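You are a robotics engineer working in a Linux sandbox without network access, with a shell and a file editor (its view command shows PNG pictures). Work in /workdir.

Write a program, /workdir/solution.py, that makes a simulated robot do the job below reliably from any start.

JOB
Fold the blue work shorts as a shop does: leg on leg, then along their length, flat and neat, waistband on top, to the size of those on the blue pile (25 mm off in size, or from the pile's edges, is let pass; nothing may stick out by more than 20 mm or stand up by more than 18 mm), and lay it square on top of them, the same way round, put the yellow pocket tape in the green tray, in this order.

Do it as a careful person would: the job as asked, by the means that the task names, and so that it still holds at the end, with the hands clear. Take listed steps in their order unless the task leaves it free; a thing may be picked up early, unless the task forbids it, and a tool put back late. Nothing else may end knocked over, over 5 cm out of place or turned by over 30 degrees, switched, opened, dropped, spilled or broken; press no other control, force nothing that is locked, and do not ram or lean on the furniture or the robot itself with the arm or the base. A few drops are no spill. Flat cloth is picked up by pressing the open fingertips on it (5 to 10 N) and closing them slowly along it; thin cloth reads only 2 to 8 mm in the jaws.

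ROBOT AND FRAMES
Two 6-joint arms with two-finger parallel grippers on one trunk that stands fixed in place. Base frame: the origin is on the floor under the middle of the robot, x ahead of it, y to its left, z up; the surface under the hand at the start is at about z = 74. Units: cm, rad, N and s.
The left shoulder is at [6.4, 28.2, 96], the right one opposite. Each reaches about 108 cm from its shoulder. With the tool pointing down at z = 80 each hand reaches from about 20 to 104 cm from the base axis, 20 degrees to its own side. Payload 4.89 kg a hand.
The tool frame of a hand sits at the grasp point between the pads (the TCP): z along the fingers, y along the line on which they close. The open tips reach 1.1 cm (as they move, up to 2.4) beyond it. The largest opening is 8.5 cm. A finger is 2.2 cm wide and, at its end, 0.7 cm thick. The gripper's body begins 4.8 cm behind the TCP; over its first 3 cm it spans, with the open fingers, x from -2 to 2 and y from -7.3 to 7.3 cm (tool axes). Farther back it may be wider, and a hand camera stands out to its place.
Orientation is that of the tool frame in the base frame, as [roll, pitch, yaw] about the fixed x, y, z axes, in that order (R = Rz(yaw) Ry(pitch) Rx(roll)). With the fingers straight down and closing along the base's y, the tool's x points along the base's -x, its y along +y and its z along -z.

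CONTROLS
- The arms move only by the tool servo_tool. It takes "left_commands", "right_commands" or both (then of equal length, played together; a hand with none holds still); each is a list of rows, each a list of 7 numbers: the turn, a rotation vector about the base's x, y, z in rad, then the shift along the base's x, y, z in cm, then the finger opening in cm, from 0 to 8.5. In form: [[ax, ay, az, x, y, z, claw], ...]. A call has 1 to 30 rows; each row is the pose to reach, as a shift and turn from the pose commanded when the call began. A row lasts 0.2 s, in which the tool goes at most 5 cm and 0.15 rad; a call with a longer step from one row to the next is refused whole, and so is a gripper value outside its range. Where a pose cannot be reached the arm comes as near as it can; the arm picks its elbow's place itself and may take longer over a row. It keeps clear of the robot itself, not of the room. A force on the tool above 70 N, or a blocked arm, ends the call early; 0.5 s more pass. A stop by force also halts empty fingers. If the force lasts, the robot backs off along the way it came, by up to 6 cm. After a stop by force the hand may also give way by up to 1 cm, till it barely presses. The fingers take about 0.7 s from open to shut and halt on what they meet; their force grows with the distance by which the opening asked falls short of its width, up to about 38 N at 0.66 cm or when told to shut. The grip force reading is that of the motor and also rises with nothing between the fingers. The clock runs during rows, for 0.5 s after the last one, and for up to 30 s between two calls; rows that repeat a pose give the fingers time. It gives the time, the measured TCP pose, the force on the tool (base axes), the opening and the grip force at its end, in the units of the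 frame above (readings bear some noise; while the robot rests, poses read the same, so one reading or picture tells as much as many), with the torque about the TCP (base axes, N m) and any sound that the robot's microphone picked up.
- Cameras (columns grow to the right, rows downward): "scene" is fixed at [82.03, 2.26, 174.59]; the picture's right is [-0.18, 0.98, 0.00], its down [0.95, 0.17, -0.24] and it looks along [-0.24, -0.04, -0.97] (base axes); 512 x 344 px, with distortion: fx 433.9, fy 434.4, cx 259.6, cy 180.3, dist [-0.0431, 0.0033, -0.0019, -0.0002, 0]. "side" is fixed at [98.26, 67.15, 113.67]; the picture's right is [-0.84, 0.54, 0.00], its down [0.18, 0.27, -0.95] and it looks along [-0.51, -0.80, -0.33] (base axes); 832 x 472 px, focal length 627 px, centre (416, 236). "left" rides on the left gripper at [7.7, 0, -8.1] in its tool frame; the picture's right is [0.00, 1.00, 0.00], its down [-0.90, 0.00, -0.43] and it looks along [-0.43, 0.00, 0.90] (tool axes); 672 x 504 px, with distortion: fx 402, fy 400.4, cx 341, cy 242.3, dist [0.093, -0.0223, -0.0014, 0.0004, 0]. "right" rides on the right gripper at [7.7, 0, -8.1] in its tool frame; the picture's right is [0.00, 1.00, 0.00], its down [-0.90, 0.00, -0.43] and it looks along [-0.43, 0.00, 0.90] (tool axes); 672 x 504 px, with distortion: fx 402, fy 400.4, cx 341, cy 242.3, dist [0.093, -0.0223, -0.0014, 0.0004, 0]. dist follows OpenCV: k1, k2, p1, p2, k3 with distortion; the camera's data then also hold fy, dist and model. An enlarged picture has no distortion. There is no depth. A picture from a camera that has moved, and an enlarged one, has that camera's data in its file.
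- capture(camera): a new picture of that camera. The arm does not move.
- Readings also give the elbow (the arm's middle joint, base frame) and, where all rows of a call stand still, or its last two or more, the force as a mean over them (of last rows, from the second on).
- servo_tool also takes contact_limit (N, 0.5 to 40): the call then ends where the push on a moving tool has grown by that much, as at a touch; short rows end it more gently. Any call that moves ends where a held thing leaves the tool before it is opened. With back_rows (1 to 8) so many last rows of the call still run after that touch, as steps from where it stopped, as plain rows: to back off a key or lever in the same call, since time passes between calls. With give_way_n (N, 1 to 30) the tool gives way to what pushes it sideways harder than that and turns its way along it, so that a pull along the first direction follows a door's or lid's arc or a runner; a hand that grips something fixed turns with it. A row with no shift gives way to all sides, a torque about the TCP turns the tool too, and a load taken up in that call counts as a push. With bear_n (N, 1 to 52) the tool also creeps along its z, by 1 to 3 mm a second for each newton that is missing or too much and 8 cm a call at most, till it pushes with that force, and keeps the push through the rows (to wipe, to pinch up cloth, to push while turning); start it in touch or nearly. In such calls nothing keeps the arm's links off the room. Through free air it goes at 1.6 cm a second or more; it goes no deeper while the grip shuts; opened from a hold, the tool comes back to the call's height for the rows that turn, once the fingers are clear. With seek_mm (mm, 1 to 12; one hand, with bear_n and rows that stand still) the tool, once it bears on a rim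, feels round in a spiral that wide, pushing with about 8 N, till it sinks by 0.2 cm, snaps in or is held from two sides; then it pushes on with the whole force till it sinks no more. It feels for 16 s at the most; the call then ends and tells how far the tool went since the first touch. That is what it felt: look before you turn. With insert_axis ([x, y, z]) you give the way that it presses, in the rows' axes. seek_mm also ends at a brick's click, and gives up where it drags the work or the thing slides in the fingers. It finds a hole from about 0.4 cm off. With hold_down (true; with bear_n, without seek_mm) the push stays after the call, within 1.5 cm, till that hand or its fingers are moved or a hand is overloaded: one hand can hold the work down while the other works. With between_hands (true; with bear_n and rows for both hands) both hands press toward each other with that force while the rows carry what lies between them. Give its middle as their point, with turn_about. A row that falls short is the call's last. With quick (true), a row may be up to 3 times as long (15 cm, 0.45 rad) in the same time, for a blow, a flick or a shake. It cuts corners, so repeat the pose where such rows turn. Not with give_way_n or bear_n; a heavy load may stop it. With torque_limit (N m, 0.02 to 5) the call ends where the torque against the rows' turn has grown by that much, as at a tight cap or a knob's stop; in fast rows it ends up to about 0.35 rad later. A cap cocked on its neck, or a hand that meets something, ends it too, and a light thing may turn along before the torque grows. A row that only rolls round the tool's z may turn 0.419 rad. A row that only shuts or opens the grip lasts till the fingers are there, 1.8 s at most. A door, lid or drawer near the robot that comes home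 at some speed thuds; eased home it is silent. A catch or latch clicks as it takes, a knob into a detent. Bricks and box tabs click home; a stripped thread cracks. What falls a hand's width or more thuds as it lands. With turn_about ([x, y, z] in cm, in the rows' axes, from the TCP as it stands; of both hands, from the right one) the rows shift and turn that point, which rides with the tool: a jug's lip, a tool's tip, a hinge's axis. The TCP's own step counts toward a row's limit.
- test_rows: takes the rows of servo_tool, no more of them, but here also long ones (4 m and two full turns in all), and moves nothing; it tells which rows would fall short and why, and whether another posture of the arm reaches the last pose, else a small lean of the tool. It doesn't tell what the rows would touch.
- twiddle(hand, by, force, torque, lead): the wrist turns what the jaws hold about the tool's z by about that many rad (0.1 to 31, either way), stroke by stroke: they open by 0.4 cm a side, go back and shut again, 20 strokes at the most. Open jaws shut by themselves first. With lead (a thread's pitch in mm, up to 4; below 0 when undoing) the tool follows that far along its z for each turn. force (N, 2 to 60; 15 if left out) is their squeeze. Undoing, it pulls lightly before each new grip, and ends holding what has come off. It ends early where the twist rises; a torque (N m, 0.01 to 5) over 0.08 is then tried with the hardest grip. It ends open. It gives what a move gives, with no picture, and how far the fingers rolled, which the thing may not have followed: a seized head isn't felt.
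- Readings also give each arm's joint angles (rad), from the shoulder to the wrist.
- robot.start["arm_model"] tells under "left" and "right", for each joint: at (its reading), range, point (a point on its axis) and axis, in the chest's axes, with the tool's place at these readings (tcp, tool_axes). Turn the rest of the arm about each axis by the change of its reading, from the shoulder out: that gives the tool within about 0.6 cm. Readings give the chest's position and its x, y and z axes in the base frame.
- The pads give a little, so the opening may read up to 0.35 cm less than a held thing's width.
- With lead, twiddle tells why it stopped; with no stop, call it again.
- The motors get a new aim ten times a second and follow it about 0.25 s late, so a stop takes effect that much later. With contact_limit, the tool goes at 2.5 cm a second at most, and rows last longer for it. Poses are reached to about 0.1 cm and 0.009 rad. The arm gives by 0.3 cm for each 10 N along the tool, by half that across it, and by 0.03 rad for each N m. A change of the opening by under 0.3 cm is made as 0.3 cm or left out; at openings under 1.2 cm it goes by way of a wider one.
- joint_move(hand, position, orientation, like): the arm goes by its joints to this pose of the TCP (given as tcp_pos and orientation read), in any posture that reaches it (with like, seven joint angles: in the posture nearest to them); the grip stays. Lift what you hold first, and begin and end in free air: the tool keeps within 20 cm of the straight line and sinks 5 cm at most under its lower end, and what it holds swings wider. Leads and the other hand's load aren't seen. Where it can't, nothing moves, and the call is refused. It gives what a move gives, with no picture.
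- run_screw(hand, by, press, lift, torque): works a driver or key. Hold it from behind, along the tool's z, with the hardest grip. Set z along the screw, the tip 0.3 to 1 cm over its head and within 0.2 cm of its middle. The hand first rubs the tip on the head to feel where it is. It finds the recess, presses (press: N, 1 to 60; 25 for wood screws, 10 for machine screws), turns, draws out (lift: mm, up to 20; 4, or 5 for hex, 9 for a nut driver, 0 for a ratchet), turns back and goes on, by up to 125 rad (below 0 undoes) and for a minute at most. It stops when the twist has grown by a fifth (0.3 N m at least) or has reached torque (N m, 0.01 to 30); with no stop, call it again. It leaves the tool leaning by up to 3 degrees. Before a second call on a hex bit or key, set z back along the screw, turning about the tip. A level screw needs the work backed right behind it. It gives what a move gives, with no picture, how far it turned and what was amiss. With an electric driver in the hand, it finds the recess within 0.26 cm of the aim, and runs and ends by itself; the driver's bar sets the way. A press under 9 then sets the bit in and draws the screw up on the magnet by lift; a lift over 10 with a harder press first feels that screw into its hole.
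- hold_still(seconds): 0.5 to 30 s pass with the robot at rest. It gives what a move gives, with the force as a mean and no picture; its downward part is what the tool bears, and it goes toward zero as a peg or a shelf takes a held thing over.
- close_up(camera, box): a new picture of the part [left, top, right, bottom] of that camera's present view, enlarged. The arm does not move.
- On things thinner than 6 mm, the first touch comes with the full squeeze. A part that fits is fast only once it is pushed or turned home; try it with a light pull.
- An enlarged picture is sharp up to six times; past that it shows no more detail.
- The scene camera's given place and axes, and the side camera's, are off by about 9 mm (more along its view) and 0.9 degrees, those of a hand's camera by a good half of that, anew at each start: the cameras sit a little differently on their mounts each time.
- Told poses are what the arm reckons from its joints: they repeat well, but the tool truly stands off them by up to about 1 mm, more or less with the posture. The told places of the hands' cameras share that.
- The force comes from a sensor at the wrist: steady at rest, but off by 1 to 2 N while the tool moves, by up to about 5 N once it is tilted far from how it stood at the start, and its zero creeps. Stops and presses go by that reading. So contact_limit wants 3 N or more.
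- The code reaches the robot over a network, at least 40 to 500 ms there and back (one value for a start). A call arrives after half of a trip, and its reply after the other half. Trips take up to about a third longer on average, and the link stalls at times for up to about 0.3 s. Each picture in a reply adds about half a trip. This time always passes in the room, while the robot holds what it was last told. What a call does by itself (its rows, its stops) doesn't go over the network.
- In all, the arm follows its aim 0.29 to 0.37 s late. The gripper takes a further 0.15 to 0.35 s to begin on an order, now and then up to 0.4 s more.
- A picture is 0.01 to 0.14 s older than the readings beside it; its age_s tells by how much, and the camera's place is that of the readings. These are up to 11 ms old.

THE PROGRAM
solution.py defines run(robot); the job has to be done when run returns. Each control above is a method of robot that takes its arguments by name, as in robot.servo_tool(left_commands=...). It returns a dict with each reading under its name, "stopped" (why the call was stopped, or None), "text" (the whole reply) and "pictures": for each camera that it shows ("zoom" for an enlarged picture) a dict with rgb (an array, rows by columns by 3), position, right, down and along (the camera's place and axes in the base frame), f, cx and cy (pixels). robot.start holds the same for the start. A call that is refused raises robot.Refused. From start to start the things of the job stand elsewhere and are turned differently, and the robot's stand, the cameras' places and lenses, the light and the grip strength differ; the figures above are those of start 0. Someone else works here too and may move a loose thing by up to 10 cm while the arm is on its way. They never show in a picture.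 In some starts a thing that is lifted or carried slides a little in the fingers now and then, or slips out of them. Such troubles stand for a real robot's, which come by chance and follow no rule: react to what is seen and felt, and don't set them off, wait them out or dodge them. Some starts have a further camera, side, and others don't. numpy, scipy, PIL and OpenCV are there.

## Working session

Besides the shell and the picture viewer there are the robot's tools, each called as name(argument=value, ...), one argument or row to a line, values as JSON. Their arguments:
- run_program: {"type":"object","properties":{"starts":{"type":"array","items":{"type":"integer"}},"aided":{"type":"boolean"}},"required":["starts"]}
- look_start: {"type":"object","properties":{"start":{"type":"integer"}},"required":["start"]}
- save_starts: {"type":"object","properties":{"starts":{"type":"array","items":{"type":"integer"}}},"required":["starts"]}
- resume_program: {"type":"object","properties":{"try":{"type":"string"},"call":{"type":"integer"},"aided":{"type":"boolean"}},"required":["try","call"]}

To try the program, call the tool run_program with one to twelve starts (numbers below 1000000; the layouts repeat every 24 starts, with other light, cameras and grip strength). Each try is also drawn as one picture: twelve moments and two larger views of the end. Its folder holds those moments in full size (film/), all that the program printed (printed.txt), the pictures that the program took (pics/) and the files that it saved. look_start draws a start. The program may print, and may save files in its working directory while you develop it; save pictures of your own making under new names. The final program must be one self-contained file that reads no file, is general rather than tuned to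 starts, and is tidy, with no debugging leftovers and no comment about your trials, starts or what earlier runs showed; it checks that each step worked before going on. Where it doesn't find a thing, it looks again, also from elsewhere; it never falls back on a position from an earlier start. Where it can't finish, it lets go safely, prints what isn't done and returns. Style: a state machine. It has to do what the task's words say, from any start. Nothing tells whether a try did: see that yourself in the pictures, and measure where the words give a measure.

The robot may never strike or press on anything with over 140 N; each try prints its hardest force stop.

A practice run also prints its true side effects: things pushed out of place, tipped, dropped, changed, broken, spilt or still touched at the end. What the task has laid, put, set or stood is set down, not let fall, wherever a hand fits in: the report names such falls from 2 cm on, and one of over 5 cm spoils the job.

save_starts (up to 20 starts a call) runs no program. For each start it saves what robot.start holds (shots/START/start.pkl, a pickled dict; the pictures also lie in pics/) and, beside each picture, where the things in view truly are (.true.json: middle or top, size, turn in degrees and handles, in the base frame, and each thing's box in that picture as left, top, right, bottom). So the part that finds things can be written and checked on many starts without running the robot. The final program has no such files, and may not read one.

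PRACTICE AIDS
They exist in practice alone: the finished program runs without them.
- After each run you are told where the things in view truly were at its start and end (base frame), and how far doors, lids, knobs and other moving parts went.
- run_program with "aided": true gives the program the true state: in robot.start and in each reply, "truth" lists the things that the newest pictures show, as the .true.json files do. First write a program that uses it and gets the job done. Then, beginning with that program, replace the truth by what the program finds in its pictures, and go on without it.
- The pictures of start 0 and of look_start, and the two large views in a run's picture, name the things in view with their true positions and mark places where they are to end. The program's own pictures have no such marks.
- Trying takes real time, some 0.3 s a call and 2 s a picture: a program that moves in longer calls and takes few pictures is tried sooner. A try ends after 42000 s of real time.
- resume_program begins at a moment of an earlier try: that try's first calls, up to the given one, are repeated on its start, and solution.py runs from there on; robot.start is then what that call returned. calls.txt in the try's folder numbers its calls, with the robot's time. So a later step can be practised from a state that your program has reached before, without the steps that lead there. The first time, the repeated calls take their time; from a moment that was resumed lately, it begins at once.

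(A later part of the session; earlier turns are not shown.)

```bash
cd /workdir/dev; sed -n 352,420p core.py; cat e15.py; cat dbg.py; cat mk.sh all.sh
```

```text
        return np.round((np.asarray(xy) - cls.ORIGIN) / cls.CELL).astype(np.int32)

    @classmethod
    def fill(cls, polygon):
        return cv2.fillPoly(np.zeros(cls.SHAPE, np.uint8), [cls.cells(polygon)], 1).astype(bool)

    @classmethod
    def read(cls, image, xy):
        c = cls.cells(xy)
        return image[np.clip(c[..., 1], 0, cls.SHAPE[0] - 1), np.clip(c[..., 0], 0, cls.SHAPE[1] - 1)]

    @classmethod
    def sample(cls, image, xy):
        cells = (np.reshape(xy, (-1, 2)) - cls.ORIGIN) / cls.CELL
        return map_coordinates(image, cells.T[::-1], order=1, mode="nearest").reshape(np.shape(xy)[:-1])

    @classmethod
    def morph(cls, mask, operation, radius):
        size = 2 * int(round(radius / cls.CELL)) + 1
        disc = cv2.getStructuringElement(cv2.MORPH_ELLIPSE, (size, size))
        return cv2.morphologyEx(mask.astype(np.uint8), operation, disc).astype(bool)

    @classmethod
    def depth(cls, mask):
        """How far each cell lies inside the mask."""
        return cls.CELL * cv2.distanceTransform(mask.astype(np.uint8), cv2.DIST_L2, 5)

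    @classmethod
    def outside(cls, mask):
        """A function that gives how far points lie outside the mask; inside, it is below zero."""
        field = cls.depth(~mask) - cls.depth(mask)
        return lambda xy: cls.sample(field, xy)

    @classmethod
    def area(cls, mask):
        return float(mask.sum()) * cls.CELL ** 2

    @classmethod
    def blobs(cls, mask, least):
        """Connected parts of at least that area, the largest first, with their holes filled."""
        found, _ = cv2.findContours(mask.astype(np.uint8), cv2.RETR_EXTERNAL, cv2.CHAIN_APPROX_SIMPLE)
        found = sorted((c for c in found if cv2.contourArea(c) * cls.CELL ** 2 >= least), key=cv2.contourArea, reverse=True)
        return [cv2.fillPoly(np.zeros(cls.SHAPE, np.uint8), [c], 1).astype(bool) for c in found]

    @classmethod
    def outline(cls, mask):
        found, _ = cv2.findContours(mask.astype(np.uint8), cv2.RETR_EXTERNAL, cv2.CHAIN_APPROX_NONE)
        return cls.ORIGIN + cls.CELL * max(found, key=cv2.contourArea)[:, 0]


class TopView:
    """A picture laid onto a level plane, with its colours taken relative to the table's."""

    def __init__(self, pic, z=TABLE_Z, table=None):
        pixels, depth = project(pic, np.dstack([Grid.XY, np.full(Grid.SHAPE, z)]))
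        rgb = cv2.remap(pic["rgb"], pixels, None, cv2.INTER_LINEAR)
        free = np.uint8(~pic["hidden"])
        free[:2] = free[-2:] = free[:, :2] = free[:, -2:] = 0
        self.seen = cv2.remap(free, pixels, None, cv2.INTER_NEAREST).astype(bool) & (depth > 1.0)
        colour = np.log(cv2.GaussianBlur(rgb.astype(np.float32), (0, 0), 0.8) + 3.0)
        where = self.seen if table is None else self.seen & table
        samples = colour[where][::7] if where.sum() > 700 else colour.reshape(-1, 3)[::7]
        warm = 2 * samples[:, 0] - samples[:, 2]
        white = np.median(samples[warm >= np.percentile(warm, 85)], axis=0)
        colour -= white
        self.light = colour[..., 0]
        self.green = colour[..., 1] - colour[..., 0]
        self.blue = colour[..., 2] - colour[..., 0]
        grey = np.log(cv2.GaussianBlur(pic["rgb"].astype(np.float32).sum(2), (0, 0), 0.7) + 10.0)
class Dev(Logged):
    CAP = 240.0
    MOST_STACKINGS = 1
    BY_H0 = (0, 5, 11)
    def __init__(s, robot):
        super().__init__(robot); old = s.hands.check_holds; s.n = 0
        def check(hands=HANDS):
            if s.spy.tag == 'LAY_DOUBLED' and s.hands.tips()['left'][2] > 90: s.snap('side', 'scene')
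            old(hands)
        s.hands.check_holds = check
    def low(s, eye, target):
        old = s.spy.tag; s.spy.tag = 'low'
        try:
            goal = gaze(eye, target)
            hand = first(h for h in HANDS if s.body.arm[h].reaches(goal.pos, goal.rot))
            if hand: s.hands.look({hand: goal})
        except Trouble as e: log('no low view', e)
        s.snap('side'); s.spy.tag = old
    def step(s, state):
        if state in (State.FOLD, State.FLING, State.STACK, State.LAY_DOUBLED, State.CHECK_LEGS, State.LEG_ON_LEG): s.CAP += 14
        nxt = super().step(state)
        if state is State.INSPECT and nxt is State.REGRIP and s.visits[State.SPREAD] == 1 and s.layout in s.BY_H0:
            s.handle = s.shorts.farthest(-s.lay.frame.b); nxt = State.LIFT_HEAP; log('by H0', s.handle)
        if state in (State.FLING, State.STACK): log('on pile', s.own(s.scene.pile)); print(state.name, s.swings, nxt.name, s.own(s.scene.pile)[:120])
        if state is State.CHECK_LEGS: print('doubled', nxt.name, s.own(s.doubled)[:120])
        if state is State.CHECK_STACK:
            log('truth', s.spy.truth); P = s.scene.pile
            s.low(at(P.place((-2.0, -36.0)), TABLE_Z + 16.0), at(P.place((12.0, 10.0)), PILE_TOP))
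        return nxt
def run(robot): Dev(robot).run()


import time, pickle, traceback
np.set_printoptions(precision=1, suppress=True, linewidth=220, legacy='1.25')
T0 = time.time()
LOG = open('log.txt', 'w')
def log(*a): print(*a, file=LOG, flush=True)
def r1(v): return np.round(np.array(v, float), 1).tolist()
HEAPS = {0: (87.1, 3.3), 1: (76.9, -0.4), 2: (91.5, 17.5), 3: (76.5, -0.6), 4: (77.9, 15.9), 5: (88.6, 5.3), 6: (46.7, 5.7), 7: (84.2, 0.5), 8: (84.7, -3.9), 9: (77.6, -0.5), 10: (81.2, -0.4), 11: (58.1, 1.4), 12: (78.3, 5.8), 13: (81.3, 4.2), 14: (90.3, 14.0), 15: (74.2, 2.3), 16: (74.3, 0.9), 17: (79.1, 6.2), 18: (75.4, 16.9), 19: (75.6, 7.8), 20: (86.5, 16.5), 21: (60.2, 0.4), 22: (84.6, 5.6), 23: (89.9, -2.8)}
class Spy:
    """dev only: logs every call"""
    def __init__(s, robot):
        s.r = robot; s.start = {'arm_model': {h: {'point': [[6.0, 42.0 * SIDE[h], 0.0]]} for h in HANDS}, 'chest position': [0, 0, 96.0], **robot.start}; s.Refused = robot.Refused; s.n = 0; s.last = robot.start; s.truth = robot.start.get('truth'); s.tag = ''; s.known = None; s.body = None
    def shorts(s):
        for t in s.truth or []:
            if 'own_corners' in t: s.known = t
        return s.known
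    def __getattr__(s, name):
        def call(**kw):
            r = getattr(s.r, name)(**kw); s.n += 1
            s.truth = r.get('truth', s.truth)
            if name == 'capture':
                p = dict(r['pictures'][kw['camera']]); l = s.last
                p['state'] = {k: v for k, v in l.items() if k.startswith(('left_', 'right_'))}; p['truth'] = s.truth; p['camera'] = kw['camera']; p['tag'] = s.tag
                p['mounting'] = s.body.mounting.get(kw['camera'], np.zeros(6))
                p['rgb'] = cv2.imencode('.png', p['rgb'], [cv2.IMWRITE_PNG_COMPRESSION, 1])[1]
                pickle.dump(p, open('cap%03d.pkl' % s.n, 'wb'))
                log('  #%d capture %s %s' % (s.n, kw['camera'], s.tag))
            elif 'left_tcp_pos' in r:
                s.last = r
                n = len(kw.get('left_commands', kw.get('right_commands', [])))
                log('  #%d rows %d wall %.0f t %.1f' % (s.n, n, time.time() - T0, r['time']), (r['stopped'] or '')[:110],
                    *['%s %s F%s o%.2f' % (h[0].upper(), np.array(r[h + '_tcp_pos']), np.array(r[h + '_wrist_force']), r[h + '_opening']) for h in HANDS if h + '_commands' in kw])
                for line in r['text'].split('\n'):
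                    if any(w in line for w in ('out of reach', 'short by', 'sound', 'heard', 'slip', 'left the')): log('     !', line[:220])
                t = s.shorts()
                if t: log('       own', t['own_corners'], 'neck', t['neck'], 'top', t['top_z'], 'open', t['lies_open'])
            return r
        return call
def gaze(eye, target):
    sight = unit(target - eye); y = unit(np.cross(UP, sight)); z = turn(y, 15.5) @ sight
    rot = np.column_stack([np.cross(y, z), y, z]); return Pose(eye - rot @ Body.CAMERA, rot, WIDE)
class Logged(Job):
    CAP = 270.0
    def __init__(s, robot):
        s.spy = Spy(robot); super().__init__(s.spy); s.spy.body = s.body; t = s.spy.shorts()
        s.layout = robot.layout if type(robot).__name__ == 'Mock' else t and min(HEAPS, key=lambda n: dist(HEAPS[n], t['centre'][:2]))
        s.trail = []
    def tag(s, t): s.spy.tag = t; log('==', t)
    def snap(s, *cams):
        for c in cams:
            try: s.body.capture(c)
            except s.spy.Refused: pass
    def own(s, frame):
        t = s.spy.shorts()
        if not t: return ''
        f = lambda q: r1([*frame.local(q[:2]), q[2]])
        return 'C %s W %s %s H %s %s top %s box %s' % (f(t['neck']), *[f(t['own_corners'][k]) for k in (2, 3, 0, 1)], t['top_z'], [f(q)[:2] for q in t.get('corners', [])])
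    def step(s, state):
        s.tag(state.name); s.trail.append(state.name)
        if s.spy.last['time'] > s.CAP and state not in (State.CHECK_STACK, State.STOW_TAPE, State.CHECK_TAPE): print('time cap'); return State.GIVE_UP
        try: nxt = super().step(state)
        except (Trouble, s.spy.Refused) as e: log('TROUBLE', repr(e)[:300]); s.tag('trouble'); s.snap('scene', 'side'); raise
        sc = s.scene
        if state is State.CALIBRATE:
            log('mount', {h: np.round(m, 2).tolist() for h, m in s.body.mounting.items()}, 'pile', sc.pile.origin, sc.pile.yaw, 'tray', sc.tray.origin, sc.tray.yaw, 'tape', sc.tape.origin, 'table', sc.table.middle, sc.table.yaw, sc.table.half)
            log([t for t in s.spy.truth or [] if 'own_corners' not in t])
        if state is State.INSPECT and s.shorts: log('area', s.shorts.area, 'seam', s.seam and (s.seam[0].origin, s.seam[0].yaw, s.seam[1], dist(s.seam[0].origin, s.seam[1]), r1(s.shorts.widths(s.seam[0])), 'band', s.shorts.band(s.seam[0])), 'lay', s.lay and (s.lay.frame.origin, s.lay.frame.yaw, s.lay.ends, s.shorts.notch(*s.lay.ends)))
        if state in (State.LAY_DOUBLED, State.CHECK_LEGS) and s.doubled: log('doubled', s.doubled.origin, s.doubled.yaw, s.own(s.doubled), 'twist', s.hands.twist)
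        if state is State.CHECK_LEGS and s.shorts:
            shape = s.doubled.place(HALF_SHORTS); log('lacks', s.shorts.lacks(shape, sc.table), 'beyond', s.shorts.beyond(shape), 'pile', sc.pile.origin, sc.pile.yaw); s.snap('side')
        return nxt
    def run(s):
        try: super().run()
        except Exception: log(traceback.format_exc()); print(traceback.format_exc()[-700:]); s.snap('scene', 'side', 'left', 'right')
        print(' '.join(s.trail), 't %.0f' % s.spy.last['time'])
def restore(s, mount, pile, tray, tape, table):
    s.body.mounting.update({h: np.array(m) for h, m in mount.items()}); sc = s.scene
    sc.pile, sc.tray, sc.tape = Frame(*pile), Frame(*tray), Frame(tape, 0.0)
    t = sc.table = Table.__new__(Table); t.middle, t.yaw, t.half = np.array(table[0]), table[1], np.array(table[2])
    t.inward = direction(t.yaw); t.across = left_of(t.inward); t.mask = t.clearance(Grid.XY) > 0.0
    for h in HANDS:
        if s.body.opening(h) > 1.6: s.body.aim[h] = s.body.aim[h]._replace(grip=min(s.body.opening(h), WIDE))
R36 = ({'left': [0.17, -0.08, -0.0, 0.07, 0.23, -0.05], 'right': [-0.17, 0.27, 0.29, 0.32, 0.29, 0.09]}, ([73.3, -18.2], -17.3), ([55.4, -35.9], 90.0), [52.9, -21.4], ([78.4, -6.4], 0.0, [30.8, 54.8]))
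cd /workdir/dev; cat core.py job.py dbg.py $1 > ../solution.py
cd /workdir/dev; sh mk.sh ${3:-e14.py}
(python3 ideal.py $1 > /tmp/m1.txt 2>&1 &  python3 ideal.py $2 > /tmp/m2.txt 2>&1; wait); cat /tmp/m1.txt /tmp/m2.txt | grep -v '^STACK [0-9]\|^FLING [0-9]\|^doubled' | uniq -c | sed 's/^ *1 //; s/SURVEY CALIBRATE[ PARK_TAPE]* INSPECT LIFT_HEAP TAKE_TAIL SPREAD INSPECT/../; s/LEG_ON_LEG LAY_DOUBLED CHECK_LEGS FOLD FLING STACK CHECK_STACK STOW_TAPE CHECK_TAPE/OK/' | cut -c1-520
```

```bash
cd /workdir/dev; cat mock.py; cat ideal.py; cat /tmp/ed.py; ls /workdir/runs | tail -30
```

```text
"""kinematic robot + crude one-layer cloth, to catch bugs offline"""
import sys,os,pickle,json,importlib.util,copy
sys.path.insert(0,'/workdir/dev')
import numpy as np, cv2
from scipy.spatial import Delaunay
from scipy.spatial.transform import Rotation
import core as C
from t2 import truth as shot_truth
HALF=[(0,18.8),(4,19),(27,27.2),(46.5,29.7),(46.5,5.5),(28.7,0)]
PILES={0:(84.8,-33.2,6.5),1:(87.7,-42.8,-9.5),2:(94.4,-22.3,16.4),4:(86,-24,0),14:(92,-23,-10),16:(86,-39,5),18:(85,-24,-5),20:(90,-25,5)}
class Refused(Exception): pass
class Cloth:
    def __init__(s,centre,rng):
        poly=np.array(HALF+[(a,-b) for a,b in HALF[-2::-1]],np.float32)
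        rim=C.along_outline(poly,3.6); g=np.array([(a,b) for a in np.arange(3,54,3.5) for b in np.arange(-31.5,32,3.5) if cv2.pointPolygonTest(poly,(float(a),float(b)),True)>2])
        s.uv=np.vstack([rim,g]); T=Delaunay(s.uv).simplices
        s.T=np.array([t for t in T if cv2.pointPolygonTest(poly,tuple(map(float,s.uv[t].mean(0))),True)>0.2])
        E=np.unique(np.sort(np.vstack([s.T[:,[0,1]],s.T[:,[1,2]],s.T[:,[0,2]]]),1),axis=0); s.E=E
        n=len(s.uv); s.L=np.linalg.norm(s.uv[E[:,0]]-s.uv[E[:,1]],axis=1)
        from scipy.sparse import coo_matrix, csgraph
        d=np.linalg.norm(s.uv[:,None]-s.uv,axis=2); mid=(s.uv[:,None]+s.uv)/2
        ok=(d<11)&~((mid[...,0]>29)&(s.uv[:,None,1]*s.uv[None,:,1]<0)); s.geo=csgraph.shortest_path(np.where(ok,d,0))
        s.B=np.argwhere(np.triu(ok&(d>5.5)&(d<7.6))); s.LB=d[s.B[:,0],s.B[:,1]]
        mk=lambda E:coo_matrix((np.r_[np.ones(len(E)),-np.ones(len(E))],(np.r_[E[:,0],E[:,1]],np.r_[np.arange(len(E)),np.arange(len(E))])),(n,len(E))).tocsr()
        s.M=mk(E); s.MB=mk(s.B); s.MT=s.M.T.tocsr(); s.MBT=s.MB.T.tocsr()
        s.own=[np.argmin(np.linalg.norm(s.uv-p,axis=1)) for p in ((46.5,30),(46.5,-30),(0,-18.8),(0,18.8),(0,0))]
        D=Delaunay(s.uv); s.lines=[]
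        for q in (np.linspace((5.3,-18.5),(5.3,18.5),20),np.linspace((5.3,0),(28.3,0),14)):
            k=D.find_simplex(q); w=np.einsum('nij,nj->ni',D.transform[k,:2],q-D.transform[k,2]); s.lines.append((D.simplices[k],np.c_[w,1-w.sum(1)]))
        x=s.uv.copy(); z=np.zeros(n)
        for nrm,off in (((0.35,-0.94),16),((-0.9,-0.43),-16),((0.1,1.0),21),((1,-0.2),44)):
            nrm=C.unit(nrm); dd=x@nrm-off; x=x-2*np.maximum(dd,0)[:,None]*nrm
        x=(x-(x.min(0)+x.max(0))/2)@C.turn(C.UP,180+rng.uniform(-30,30))[:2,:2].T+centre
        s.x=np.c_[x,np.full(n,74.3)]; s.v=np.zeros((n,3)); s.pins={}; s.awake=0
    def step(s,floor,pins,dt=0.0125):
        s.v[:,2]-=981*dt; s.v*=0.985; p=s.x+s.v*dt; fl=floor(s.x); touch=(p[:,2]<fl)&(s.x[:,2]>fl-4)
        p[touch,:2]=s.x[touch,:2]
        for it in range(8):
            d=s.MT@p; l=np.sqrt((d*d).sum(1))+1e-9; p-=s.M@(d*(0.27*(l-s.L)/l)[:,None])
            if it%4==0: d=s.MBT@p; l=np.sqrt((d*d).sum(1))+1e-9; p-=s.MB@(d*(0.006*(l-s.LB)/l)[:,None])
            for i,q in pins:
                p[i]=q; 
                if it%4==3:
                    d=p-q; l=np.sqrt((d*d).sum(1))+1e-9; p-=d*(np.maximum(l-s.geo[i],0)/l)[:,None]
            p[touch,2]=np.maximum(p[touch,2],fl[touch])
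        d=p[touch,:2]-s.x[touch,:2]; l=np.linalg.norm(d,axis=1,keepdims=True)+1e-9; p[touch,:2]=s.x[touch,:2]+d*np.maximum(l-0.06,0)/l
        s.v=(p-s.x)/dt; s.v[touch]*=0.3; s.x=p
class Mock:
    Refused=Refused
    def __init__(s,n,variant=None,slips=()):
        s.variant=variant; s.layout=n; s.start=st=pickle.load(open(f'/workdir/shots/{n}/start.pkl','rb')); th=shot_truth(n); s.t=0; s.slips=list(slips); s.calls=0
        tr=th.get('green tray',{'centre':[42.1,-15.2],'yaw':-135}); s.tray=C.Frame(tr['centre'][:2],tr['yaw']+90)
        p=th.get('pile'); c=(*p['centre'][:2],p['yaw']+90) if p else PILES[n]; s.pile=C.Frame(C.Frame(c[:2],c[2]).place(-C.PILE_SIZE/2),c[2]); s.warn=[]
        s.tape=np.array(th['yellow pocket tape']['centre']); s.cloth=Cloth(np.array(th['blue work shorts']['centre'][:2]),np.random.default_rng(n))
        s.table=s.tray.place([(-8.5,24.5),(53,24.5),(53,-85.5),(-8.5,-85.5)])
        s.floor=np.where(C.Grid.fill(s.pile.place(C.PILE_OUTLINE)),77.5,np.where(C.Grid.fill(s.table),74.3,0.0))
        s.arm={h:C.Arm(st,h) for h in C.HANDS}; s.P={h:np.array(st[h+'_tcp_pos']) for h in C.HANDS}
        s.R={h:Rotation.from_euler('xyz',st[h+'_orientation']).as_matrix() for h in C.HANDS}; s.G={h:8.5 for h in C.HANDS}; s.held={}; s.cam=copy.deepcopy(st['pictures']); s.warn=[]
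        st['truth']=s.truth(); s.film=[]
    def truth(s):
        x=s.cloth.x; o=np.round(x[s.cloth.own],1).tolist()
        return [dict(name='blue work shorts',centre=[0,0,0],own_corners=o[:4],neck=o[4],top_z=round(x[:,2].max(),1),lies_open=0)]
    def reply(s,stopped=None):
        r=dict(time=s.t,stopped=stopped,text='',truth=s.truth(),pictures={})
        for h in C.HANDS:
            k=s.held.get(h); r.update({h+'_tcp_pos':s.P[h].tolist(),h+'_orientation':Rotation.from_matrix(s.R[h]).as_euler('xyz').tolist(),h+'_wrist_force':[0,0,0],h+'_finger_force':0,
               h+'_opening':s.G[h] if k is None else 5.1 if k=='tape' else 0.48*k[1]})
        return r
    def hold_still(s,seconds): s.t+=seconds+0.5; return s.reply()
    def servo_tool(s,quick=False,contact_limit=None,bear_n=None,**kw):
        s.calls+=1; rows={h:np.array(kw[h+'_commands']) for h in C.HANDS if h+'_commands' in kw}; base={h:(s.P[h].copy(),s.R[h].copy()) for h in rows}; n=len(next(iter(rows.values()))); s.t+=1.1
        for r in rows.values():
            d=np.diff(np.vstack([np.zeros(7),r]),axis=0); k=3 if quick else 1
            if len(r)!=n or n>30 or np.linalg.norm(d[:,3:6],axis=1).max()>5*k or np.linalg.norm(d[:,:3],axis=1).max()>0.15*k+0.01 or r[:,6].min()<0 or r[:,6].max()>8.5 or np.isnan(r).any(): raise Refused('bad rows %.2f %.2f'%(np.linalg.norm(d[:,3:6],axis=1).max(),np.linalg.norm(d[:,:3],axis=1).max()))
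        for i in range(n):
            old={h:s.P[h]+1.8*s.R[h][:,2] for h in C.HANDS}; dt=0.2
            for h,r in rows.items():
                p=base[h][0]+r[i,3:6]; R=Rotation.from_rotvec(r[i,:3]).as_matrix()@base[h][1]
                if contact_limit: dt=max(dt,C.dist(p,s.P[h])/2.5)
                if not s.arm[h].reaches(p,R,0.0): s.warn.append(f'call {s.calls} row {i} {h} unreachable {p.round(0)}')
                ax=s.arm[h].wrist(p,R)[2]
                if ax@R[:,0]>0.98: s.warn.append(f'call {s.calls} row {i} {h} joint6')
                low=min((p+R@q)[2] for q in ([0,7.3,-4.8],[0,-7.3,-4.8],[10,0,-8.1]))
                if low<75: s.warn.append(f'call {s.calls} row {i} {h} body low {low:.1f}')
                was=s.G[h]; s.P[h],s.R[h],s.G[h]=p,R,r[i,6]; tip=p+1.8*R[:,2]
                if h in s.held and s.G[h]>(5.2 if s.held[h]=='tape' else 1.5):
                    if s.held[h]=='tape': s.tape[2]=75.4
                    del s.held[h]
                elif h not in s.held and s.G[h]<4.6 and C.dist(s.tape[:2],p[:2])<1.5 and p[2]<78: s.held[h]='tape'
                elif h not in s.held and s.G[h]<0.1<was and bear_n:
                    d=np.linalg.norm(s.cloth.x-tip,axis=1); idx=[]
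                    for j in np.argsort(d):
                        if d[j]<2.8 and all(s.cloth.geo[j,q]>9 for q in idx): idx.append(j)
                    if idx: s.held[h]=(idx,len(idx))
                if s.held.get(h)=='tape': s.tape=p-[0,0,1.1]
            a,b=(s.arm[h].spheres(s.P[h],s.R[h]) for h in C.HANDS); gap=(np.linalg.norm(a[:,None,:3]-b[:,:3],axis=2)-a[:,None,3]-b[:,3]).min()
            if gap<-3.5: s.warn.append(f'call {s.calls} row {i} gap {gap:.1f}')
            hc=[h for h in s.held if s.held[h]!='tape']; s.cloth.awake=6 if hc else s.cloth.awake-1; s.t+=dt
            if s.cloth.awake>0:
                for u in np.arange(1,17)/16:
                    s.cloth.step(lambda x:C.Grid.read(s.floor,x[:,:2]),[(j,old[h]+u*(s.P[h]+1.8*s.R[h][:,2]-old[h])) for h in hc for j in s.held[h][0]])
            if s.slips and s.t>s.slips[0] and s.held:
                s.slips.pop(0); h=list(s.held)[-1]
                if s.held.pop(h)=='tape': s.tape[2]=75.4
                for _ in range(80): s.cloth.step(lambda x:C.Grid.read(s.floor,x[:,:2]),[(j,s.P[k]) for k in s.held if s.held[k]!='tape' for j in s.held[k][0]])
                return s.reply('a held thing left the tool')
            if len(hc)==2:
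                over=C.dist(s.P['left'],s.P['right'])-min(s.cloth.geo[a,b] for a in s.held['left'][0] for b in s.held['right'][0])
                if contact_limit and over>-1: return s.reply('the force on the tool changed by as much as was asked')
                if over>2.5: s.warn.append(f'call {s.calls} row {i} overstretch {over:.1f}')
        return s.reply()
    def capture(s,camera):
        if camera not in s.cam: raise Refused('no such camera')
        s.calls+=1; s.t+=0.35; p=dict(s.cam[camera])
        if camera in C.HANDS:
            R=s.R[camera]; p.update(position=s.P[camera]+R@[7.7,0,-8.1],right=R@[0,1,0],down=R@C.unit([-.9,0,-.43]),along=R@C.unit([-.43,0,.9]))
        im=np.zeros_like(p['rgb'])+np.uint8([95,95,100])
        def fill(pts,col):
            px,d=C.project(p,pts)
            if d.min()>3 and np.abs(px).max()<1500: cv2.fillPoly(im,[np.int32(px*8)],col,shift=3)
        flat=lambda q,z:np.c_[q,np.full(len(q),z)]
        for a in np.arange(-8.5,53,6.15):
            for b in np.arange(-85.5,24,5.5): fill(flat(s.tray.place([(a,b),(a+6.15,b),(a+6.15,b+5.5),(a,b+5.5)]),74),(205,192,180))
        fill(flat(s.pile.place(C.along_outline(C.PILE_OUTLINE,3)),76.8),(70,76,92)); fill(flat(s.tray.place([(-4.2,-7),(4.2,-7),(4.2,7),(-4.2,7)]),76),(30,110,45))
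        ring=np.array([C.direction(a) for a in range(0,360,30)]); fill(flat(s.tape[:2]+2.5*ring,s.tape[2]+1.2),(215,160,20)); fill(flat(s.tape[:2]+1.3*ring,s.tape[2]+1.2),(35,35,38))
        for t in s.cloth.T[np.argsort(s.cloth.x[s.cloth.T,2].mean(1))]: fill(s.cloth.x[t],(70,76,92))
        for idx,w in s.cloth.lines:
            px,d=C.project(p,(s.cloth.x[idx]*w[...,None]).sum(1))
            if d.min()>3 and np.abs(px).max()<1500: cv2.polylines(im,[np.int32(px*8)],False,(52,57,70),2,cv2.LINE_AA,3)
        p['rgb']=im; r=s.reply(); r['pictures']={camera:p}
        if camera in C.HANDS: s.film.append(im[::-1,::-1,::-1])
        return r
if __name__=='__main__':
    from mont import mont
    for n in map(int,sys.argv[1].split(',')):
        d=f'/tmp/mock/{n}'; os.makedirs(d,exist_ok=True); os.chdir(d); os.system('rm -f *')
        spec=importlib.util.spec_from_file_location('sol','/workdir/solution.py'); sol=importlib.util.module_from_spec(spec); spec.loader.exec_module(sol)
        m=Mock(n,tuple(sys.argv[2].split(',')) if len(sys.argv)>2 and sys.argv[2]!='-' else None,[float(x) for x in sys.argv[3].split(',')] if len(sys.argv)>3 else ()); sol.run(m)
        print('start',n,'t %.0f'%m.t,'warnings',len(m.warn),m.warn[::max(1,len(m.warn)//5)][:6])
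        if m.film: cv2.imwrite('film.png',mont([np.ascontiguousarray(f) for f in m.film[4:]],5,340))
"""mock with the cloth set to its ideal state after each step: checks reach and plans per layout"""
from mock import *
def go(n,slips=()):
    d=f'/tmp/mock/{n}'; os.makedirs(d,exist_ok=True); os.chdir(d); os.system('rm -f *')
    spec=importlib.util.spec_from_file_location('sol','/workdir/solution.py'); sol=importlib.util.module_from_spec(spec); spec.loader.exec_module(sol)
    m=Mock(n,None,slips); S=sol.State; notes=[]
    def put(frame,ab,z=74.3): c=m.cloth; c.x=np.c_[frame.place(ab),np.full(len(ab),z)]; c.v[:]=0; c.awake=0
    class J(sol.Dev):
        FORCED=0
        def step(s,state):
            w=len(m.warn); nxt=super().step(state); a,b=-m.cloth.uv[:,0],m.cloth.uv[:,1]; sc=s.scene
            if state is S.SPREAD:
                span=50. if s.visits[state]==1 else 54.5; f=sc.place_to_spread(s.tail==s.LONG_TAIL,s.by_hems); t=np.clip((-a-28.7)/17.8,0,1); s.lay=sol.Lay(f,list(f.place([(0,-span/2),(0,span/2)])+max(1-sc.table.clearance(f.origin),0)*f.a))
                if span==50: A=37+np.maximum(a,-28.7)-t*(10*abs(b)/29.7); B=b*(1+t*0.15)*(span/63)*np.interp(a,(-28,0),(1.15,0.45))
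                else: A=44.4+np.maximum(a,-28.7-17.8*abs(b)/29.7); B=b
                put(f,np.c_[A,B]); notes.append('spread %s %.0f over %.0f'%(f.origin,f.yaw,-sc.table.clearance(f.origin)))
            if state is S.LAY_DOUBLED and nxt is S.CHECK_LEGS: put(s.doubled,np.c_[a,abs(b)]); notes.append('double %s %.0f hem %s'%(s.doubled.origin,s.doubled.yaw,sc.table.clearance(s.doubled.place([(-46.5,5.5),(-46.5,29.7)]))))
            if state is S.FLING:
                put(sc.pile,np.c_[abs(a+26.8)+5.5,abs(b)],77.8); g=sol.far_edge(s.body.capture('scene'),sc.pile,sc.table)-s.pile_edge; notes.append('lanes %d %d'%((~np.isnan(g)).sum(),(~np.isnan(s.pile_edge)).sum())); nxt=S.STACK
            if state is S.STACK: put(sc.pile,np.c_[abs(a+26.8),abs(b)],77.8)
            if len(m.warn)>w:
                ws=[x for x in m.warn[w:] if 'overstretch' not in x]
                if ws: notes.append('WARN %s %s'%(state.name,ws[::max(1,len(ws)//2)][:3]))
            return nxt
        def swing(s,reach,span):
            r=super().swing(reach,span); s.reach=reach; return r
        def pinch(s,pinches,**k):
            if s.trail[-1] in ('LEG_ON_LEG','FOLD'): notes.append('tilt %s'%([round(np.degrees(np.arccos(min(1,-p.pose.rot[2,2])))) for p in pinches.values()]))
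            super().pinch(pinches,**k)
    j=J(m); old=j.hands.longest_drape
    def ld(ends,drag,depth,longest,roll=0.0):
        p=old(ends,drag,depth,longest,roll)
        if p: notes.append('run%.0f'%min(sol.dist(p[0][h].tip[:2],p[-1][h].tip[:2]) for h in p[0]))
        return p
    j.hands.longest_drape=ld; j.run(); print('## layout',n,'reach',getattr(j,'reach',None),'|',' | '.join(notes))
for n in map(int,sys.argv[1].split(',')): go(n,[float(x) for x in sys.argv[2].split(',')] if len(sys.argv)>2 else ())
import re
def edit(path, pairs):
    s=open(path).read()
    for old,new in pairs:
        assert s.count(old)==1,(s.count(old),old)
        s=s.replace(old,new)
    open(path,'w').write(s)
def between(path,start,end,new):
    s=open(path).read(); assert s.count(start)==1,(s.count(start),start); i=s.index(start); j=s.index(end,i+len(start)) if end else len(s)
    open(path,'w').write(s[:i]+new+s[j:])
011_start34
011_start36
011_start43
011_start47
012_start36
013_start36
014_start24
014_start28
014_start30
014_start31
014_start49
014_start71
015_start48
015_start50
015_start55
015_start59
015_start61
015_start73
016_start27
016_start33
016_start40
016_start45
016_start72
016_start79
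017_start101
017_start104
017_start107
017_start109
017_start96
017_start99
```

```bash
cd /workdir/runs; grep -B4 -A4 -i "would meet" 017_*/log.txt | grep -v "own " | cut -c1-260 | head -80; cat ../dev/s12.py; cat ../dev/r15.py
```

```text
017_start107/log.txt-== STACK
017_start107/log.txt-  #125 rows 4 wall 4323 t 304.2  L [ 51.6 -31.2  80.1] F[-0.2  0.   0.5] o0.68 R [ 53.3 -53.7  80.1] F[ 0.3 -0.2 -1.4] o0.68
017_start107/log.txt-  #126 rows 9 wall 4379 t 306.5  L [ 51.  -31.2  80.6] F[-0.5  0.3 -0.1] o2.58 R [ 51.5 -53.8  81.6] F[-0.6 -0.6 -2.5] o2.58
017_start107/log.txt:     ! left hand out of reach, approached as far as the arm can: row 6 (row 6: the arm would meet the other arm; short by 1.6 cm and 0.0 rad)
017_start107/log.txt-on pile C [27.6, 1.2, 78.3] W [27.8, 18.9, 77.7] [27.2, 16.8, 80.1] H [17.4, 28.6, 77.4] [22.3, 28.4, 77.6] top 80.8 box [[1.5, 0.4], [0.7, 26.8], [22.5, 28.6], [27.4, 0.4]]
017_start107/log.txt-== CHECK_STACK
017_start107/log.txt-  #127 rows 7 wall 4454 t 307.7  L [ 51.  -30.9  81. ] F[-1.   0.6 -0.7] o2.58 R [ 51.5 -57.3  84.8] F[-0.4  0.1 -3.1] o2.58
017_start107/log.txt:     ! left hand out of reach, approached as far as the arm can: row 1 (row 1: the arm would meet the other arm; short by 4.7 cm and 0.0 rad)
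017_start107/log.txt-TROUBLE Trouble('an arm fell short')
017_start107/log.txt-== trouble
017_start107/log.txt-  #128 capture scene trouble
--
017_start96/log.txt-  #92 capture scene LAY_DOUBLED
017_start96/log.txt-  #93 rows 23 wall 2862 t 227.2  L [95.9 29.5 77.1] F[-6.8 -0.7  1.3] o0.52 R [71.  26.4 77.6] F[6.7 0.8 0.1] o0.40
017_start96/log.txt-  #94 rows 10 wall 2894 t 229.4  L [96.  31.3 78.9] F[0.3 0.2 1.1] o2.64 R [70.3 26.7 78. ] F[ 1.1 -0.7 -4.6] o2.60
017_start96/log.txt:     ! right hand out of reach, approached as far as the arm can: row 6 (row 6: the arm would meet the other arm; short by 1.6 cm and 0.0 rad)
017_start96/log.txt-doubled [99. 30.] 5.0 C [-1.9, 1.0, 74.5] W [-3.0, 18.5, 76.5] [-2.4, 18.5, 74.6] H [-47.8, 28.2, 75.5] [-47.2, 24.6, 76.0] top 77.9 box [[-47.1, 2.6], [-49.0, 27.8], [-2.6, 19.0], [-1.9, 1.0]] twist {'left': -7.105427357601002e-15, 'right'
017_start96/log.txt-== CHECK_LEGS
017_start96/log.txt-  #95 rows 10 wall 2914 t 230.7  L [96.1 35.9 85. ] F[-0.1  0.9  1.1] o2.64 R [70.2 24.2 81.7] F[ 0.3  0.2 -3.2] o2.60
017_start96/log.txt:     ! right hand out of reach, approached as far as the arm can: row 2 (row 2: the arm would meet the other arm; short by 3.7 cm and 0.0 rad)
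017_start96/log.txt-TROUBLE Trouble('an arm fell short')
017_start96/log.txt-== trouble
017_start96/log.txt-  #96 capture scene trouble
--
017_start99/log.txt-doubled [95. 28.] 5.0 C [-1.2, 0.9, 74.5] W [-1.4, 17.7, 77.1] [-1.5, 18.4, 74.7] H [-47.6, 29.3, 74.1] [-47.7, 30.8, 76.6] top 78.4 box [[-46.2, 4.7], [-47.3, 31.2], [-1.8, 18.9], [-1.3, 0.1]] twist {'left': 3.9968028886505635e-15, 'right'
017_start99/log.txt-== CHECK_LEGS
017_start99/log.txt-  #69 rows 10 wall 1989 t 156.3  L [92.  34.2 85.1] F[-1.  -2.5  3.3] o2.55 R [64.4 24.9 84. ] F[-0.4 -0.4 -1.3] o2.55
017_start99/log.txt:     ! right hand out of reach, approached as far as the arm can: row 1 (row 1: the arm would meet the other arm; short by 2.5 cm and 0.0 rad)
017_start99/log.txt-TROUBLE Trouble('an arm fell short')
017_start99/log.txt-== trouble
017_start99/log.txt-  #70 capture scene trouble
"""doubled states"""
from r12 import *
ims=[]
for r in sys.argv[1].split(','):
    sc=scene_of(r); L=open(f'/workdir/runs/{r}/log.txt').read()
    for g in groups(r):
        if g[0]['tag']!='CHECK_LEGS' or g[0]['camera']!='left': continue
        line=[l for l in L[:L.index('#%d capture'%g[0]['n'])].split('\n') if l.startswith('doubled')][-1]
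        v=[float(x) for x in re.findall(r'-?\d+\.?\d*',line)[:3]]; sh=sc.shorts(g[:1])
        if not sh: continue
        f=sh.doubled(Frame(v[:2],v[2])); shape=f.place(HALF_SHORTS); t=[t for t in g[0]['truth'] if 'own_corners' in t]
        print(r[4:],g[0]['n'],'lacks %.1f beyond %.1f'%(sh.lacks(shape,sc.table),sh.beyond(shape)[0]),*([f.local(np.array(q[:2])) for q in t[0]['own_corners'][::-1]]+[t[0]['top_z']] if t else []))
        m=f.place((-23,14)); k=8; im=zoom(g[:1],m,(31,24),74.7,k,2.5,False); px=lambda p:(int((m[1]+24-p[1])*k),int((m[0]+31-p[0])*k))
        cv2.polylines(im,[np.array([px(p) for p in shape])],True,(0,0,255),1)
        cv2.putText(im,'%s #%d'%(r[4:],g[0]['n']),(30,im.shape[0]-8),0,0.5,(0,0,255),1); ims.append(im)
cv2.imwrite('/tmp/a.png',mont(ims,5,384))
from r12 import *
ims=[]
for r in sys.argv[1].split(','):
    L=[l for l in open(f'/workdir/runs/{r}/log.txt') if l.startswith(('covers','lacks'))][-1]; v=[float(x) for x in re.findall(r'-?\d+\.?\d*',L[L.index('pile'):])]; P=Frame(v[:2],v[2])
    for g in groups(r):
        if g[0]['tag'] not in ('CHECK_STACK','end','pat','PRESS'): continue
        for p in g:
            if p['camera']!='right': continue
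            k=11; A,B=np.meshgrid(33-np.arange(40*k)/k,-6+np.arange(42*k)/k,indexing='ij'); XY=P.place(np.dstack([A,B]))
            pix,d=project(p,np.dstack([XY,np.full(A.shape,78.0)])); im=cv2.remap(p['rgb'],pix,None,cv2.INTER_CUBIC)
            im=np.ascontiguousarray((255*(1-np.exp(-2.5*im/255.))/(1-np.exp(-2.5))).astype(np.uint8)[...,::-1])
            cv2.polylines(im,[np.int32([( (b+6)*k,(33-a)*k) for a,b in PILE_OUTLINE])],True,(0,255,0),1)
            cv2.putText(im,'%s %s #%d'%(r[4:],g[0]['tag'],p['n']),(30,im.shape[0]-8),0,0.5,(0,0,255),1); ims.append(im)
cv2.imwrite('/tmp/a.png',mont(ims,4,462))
```

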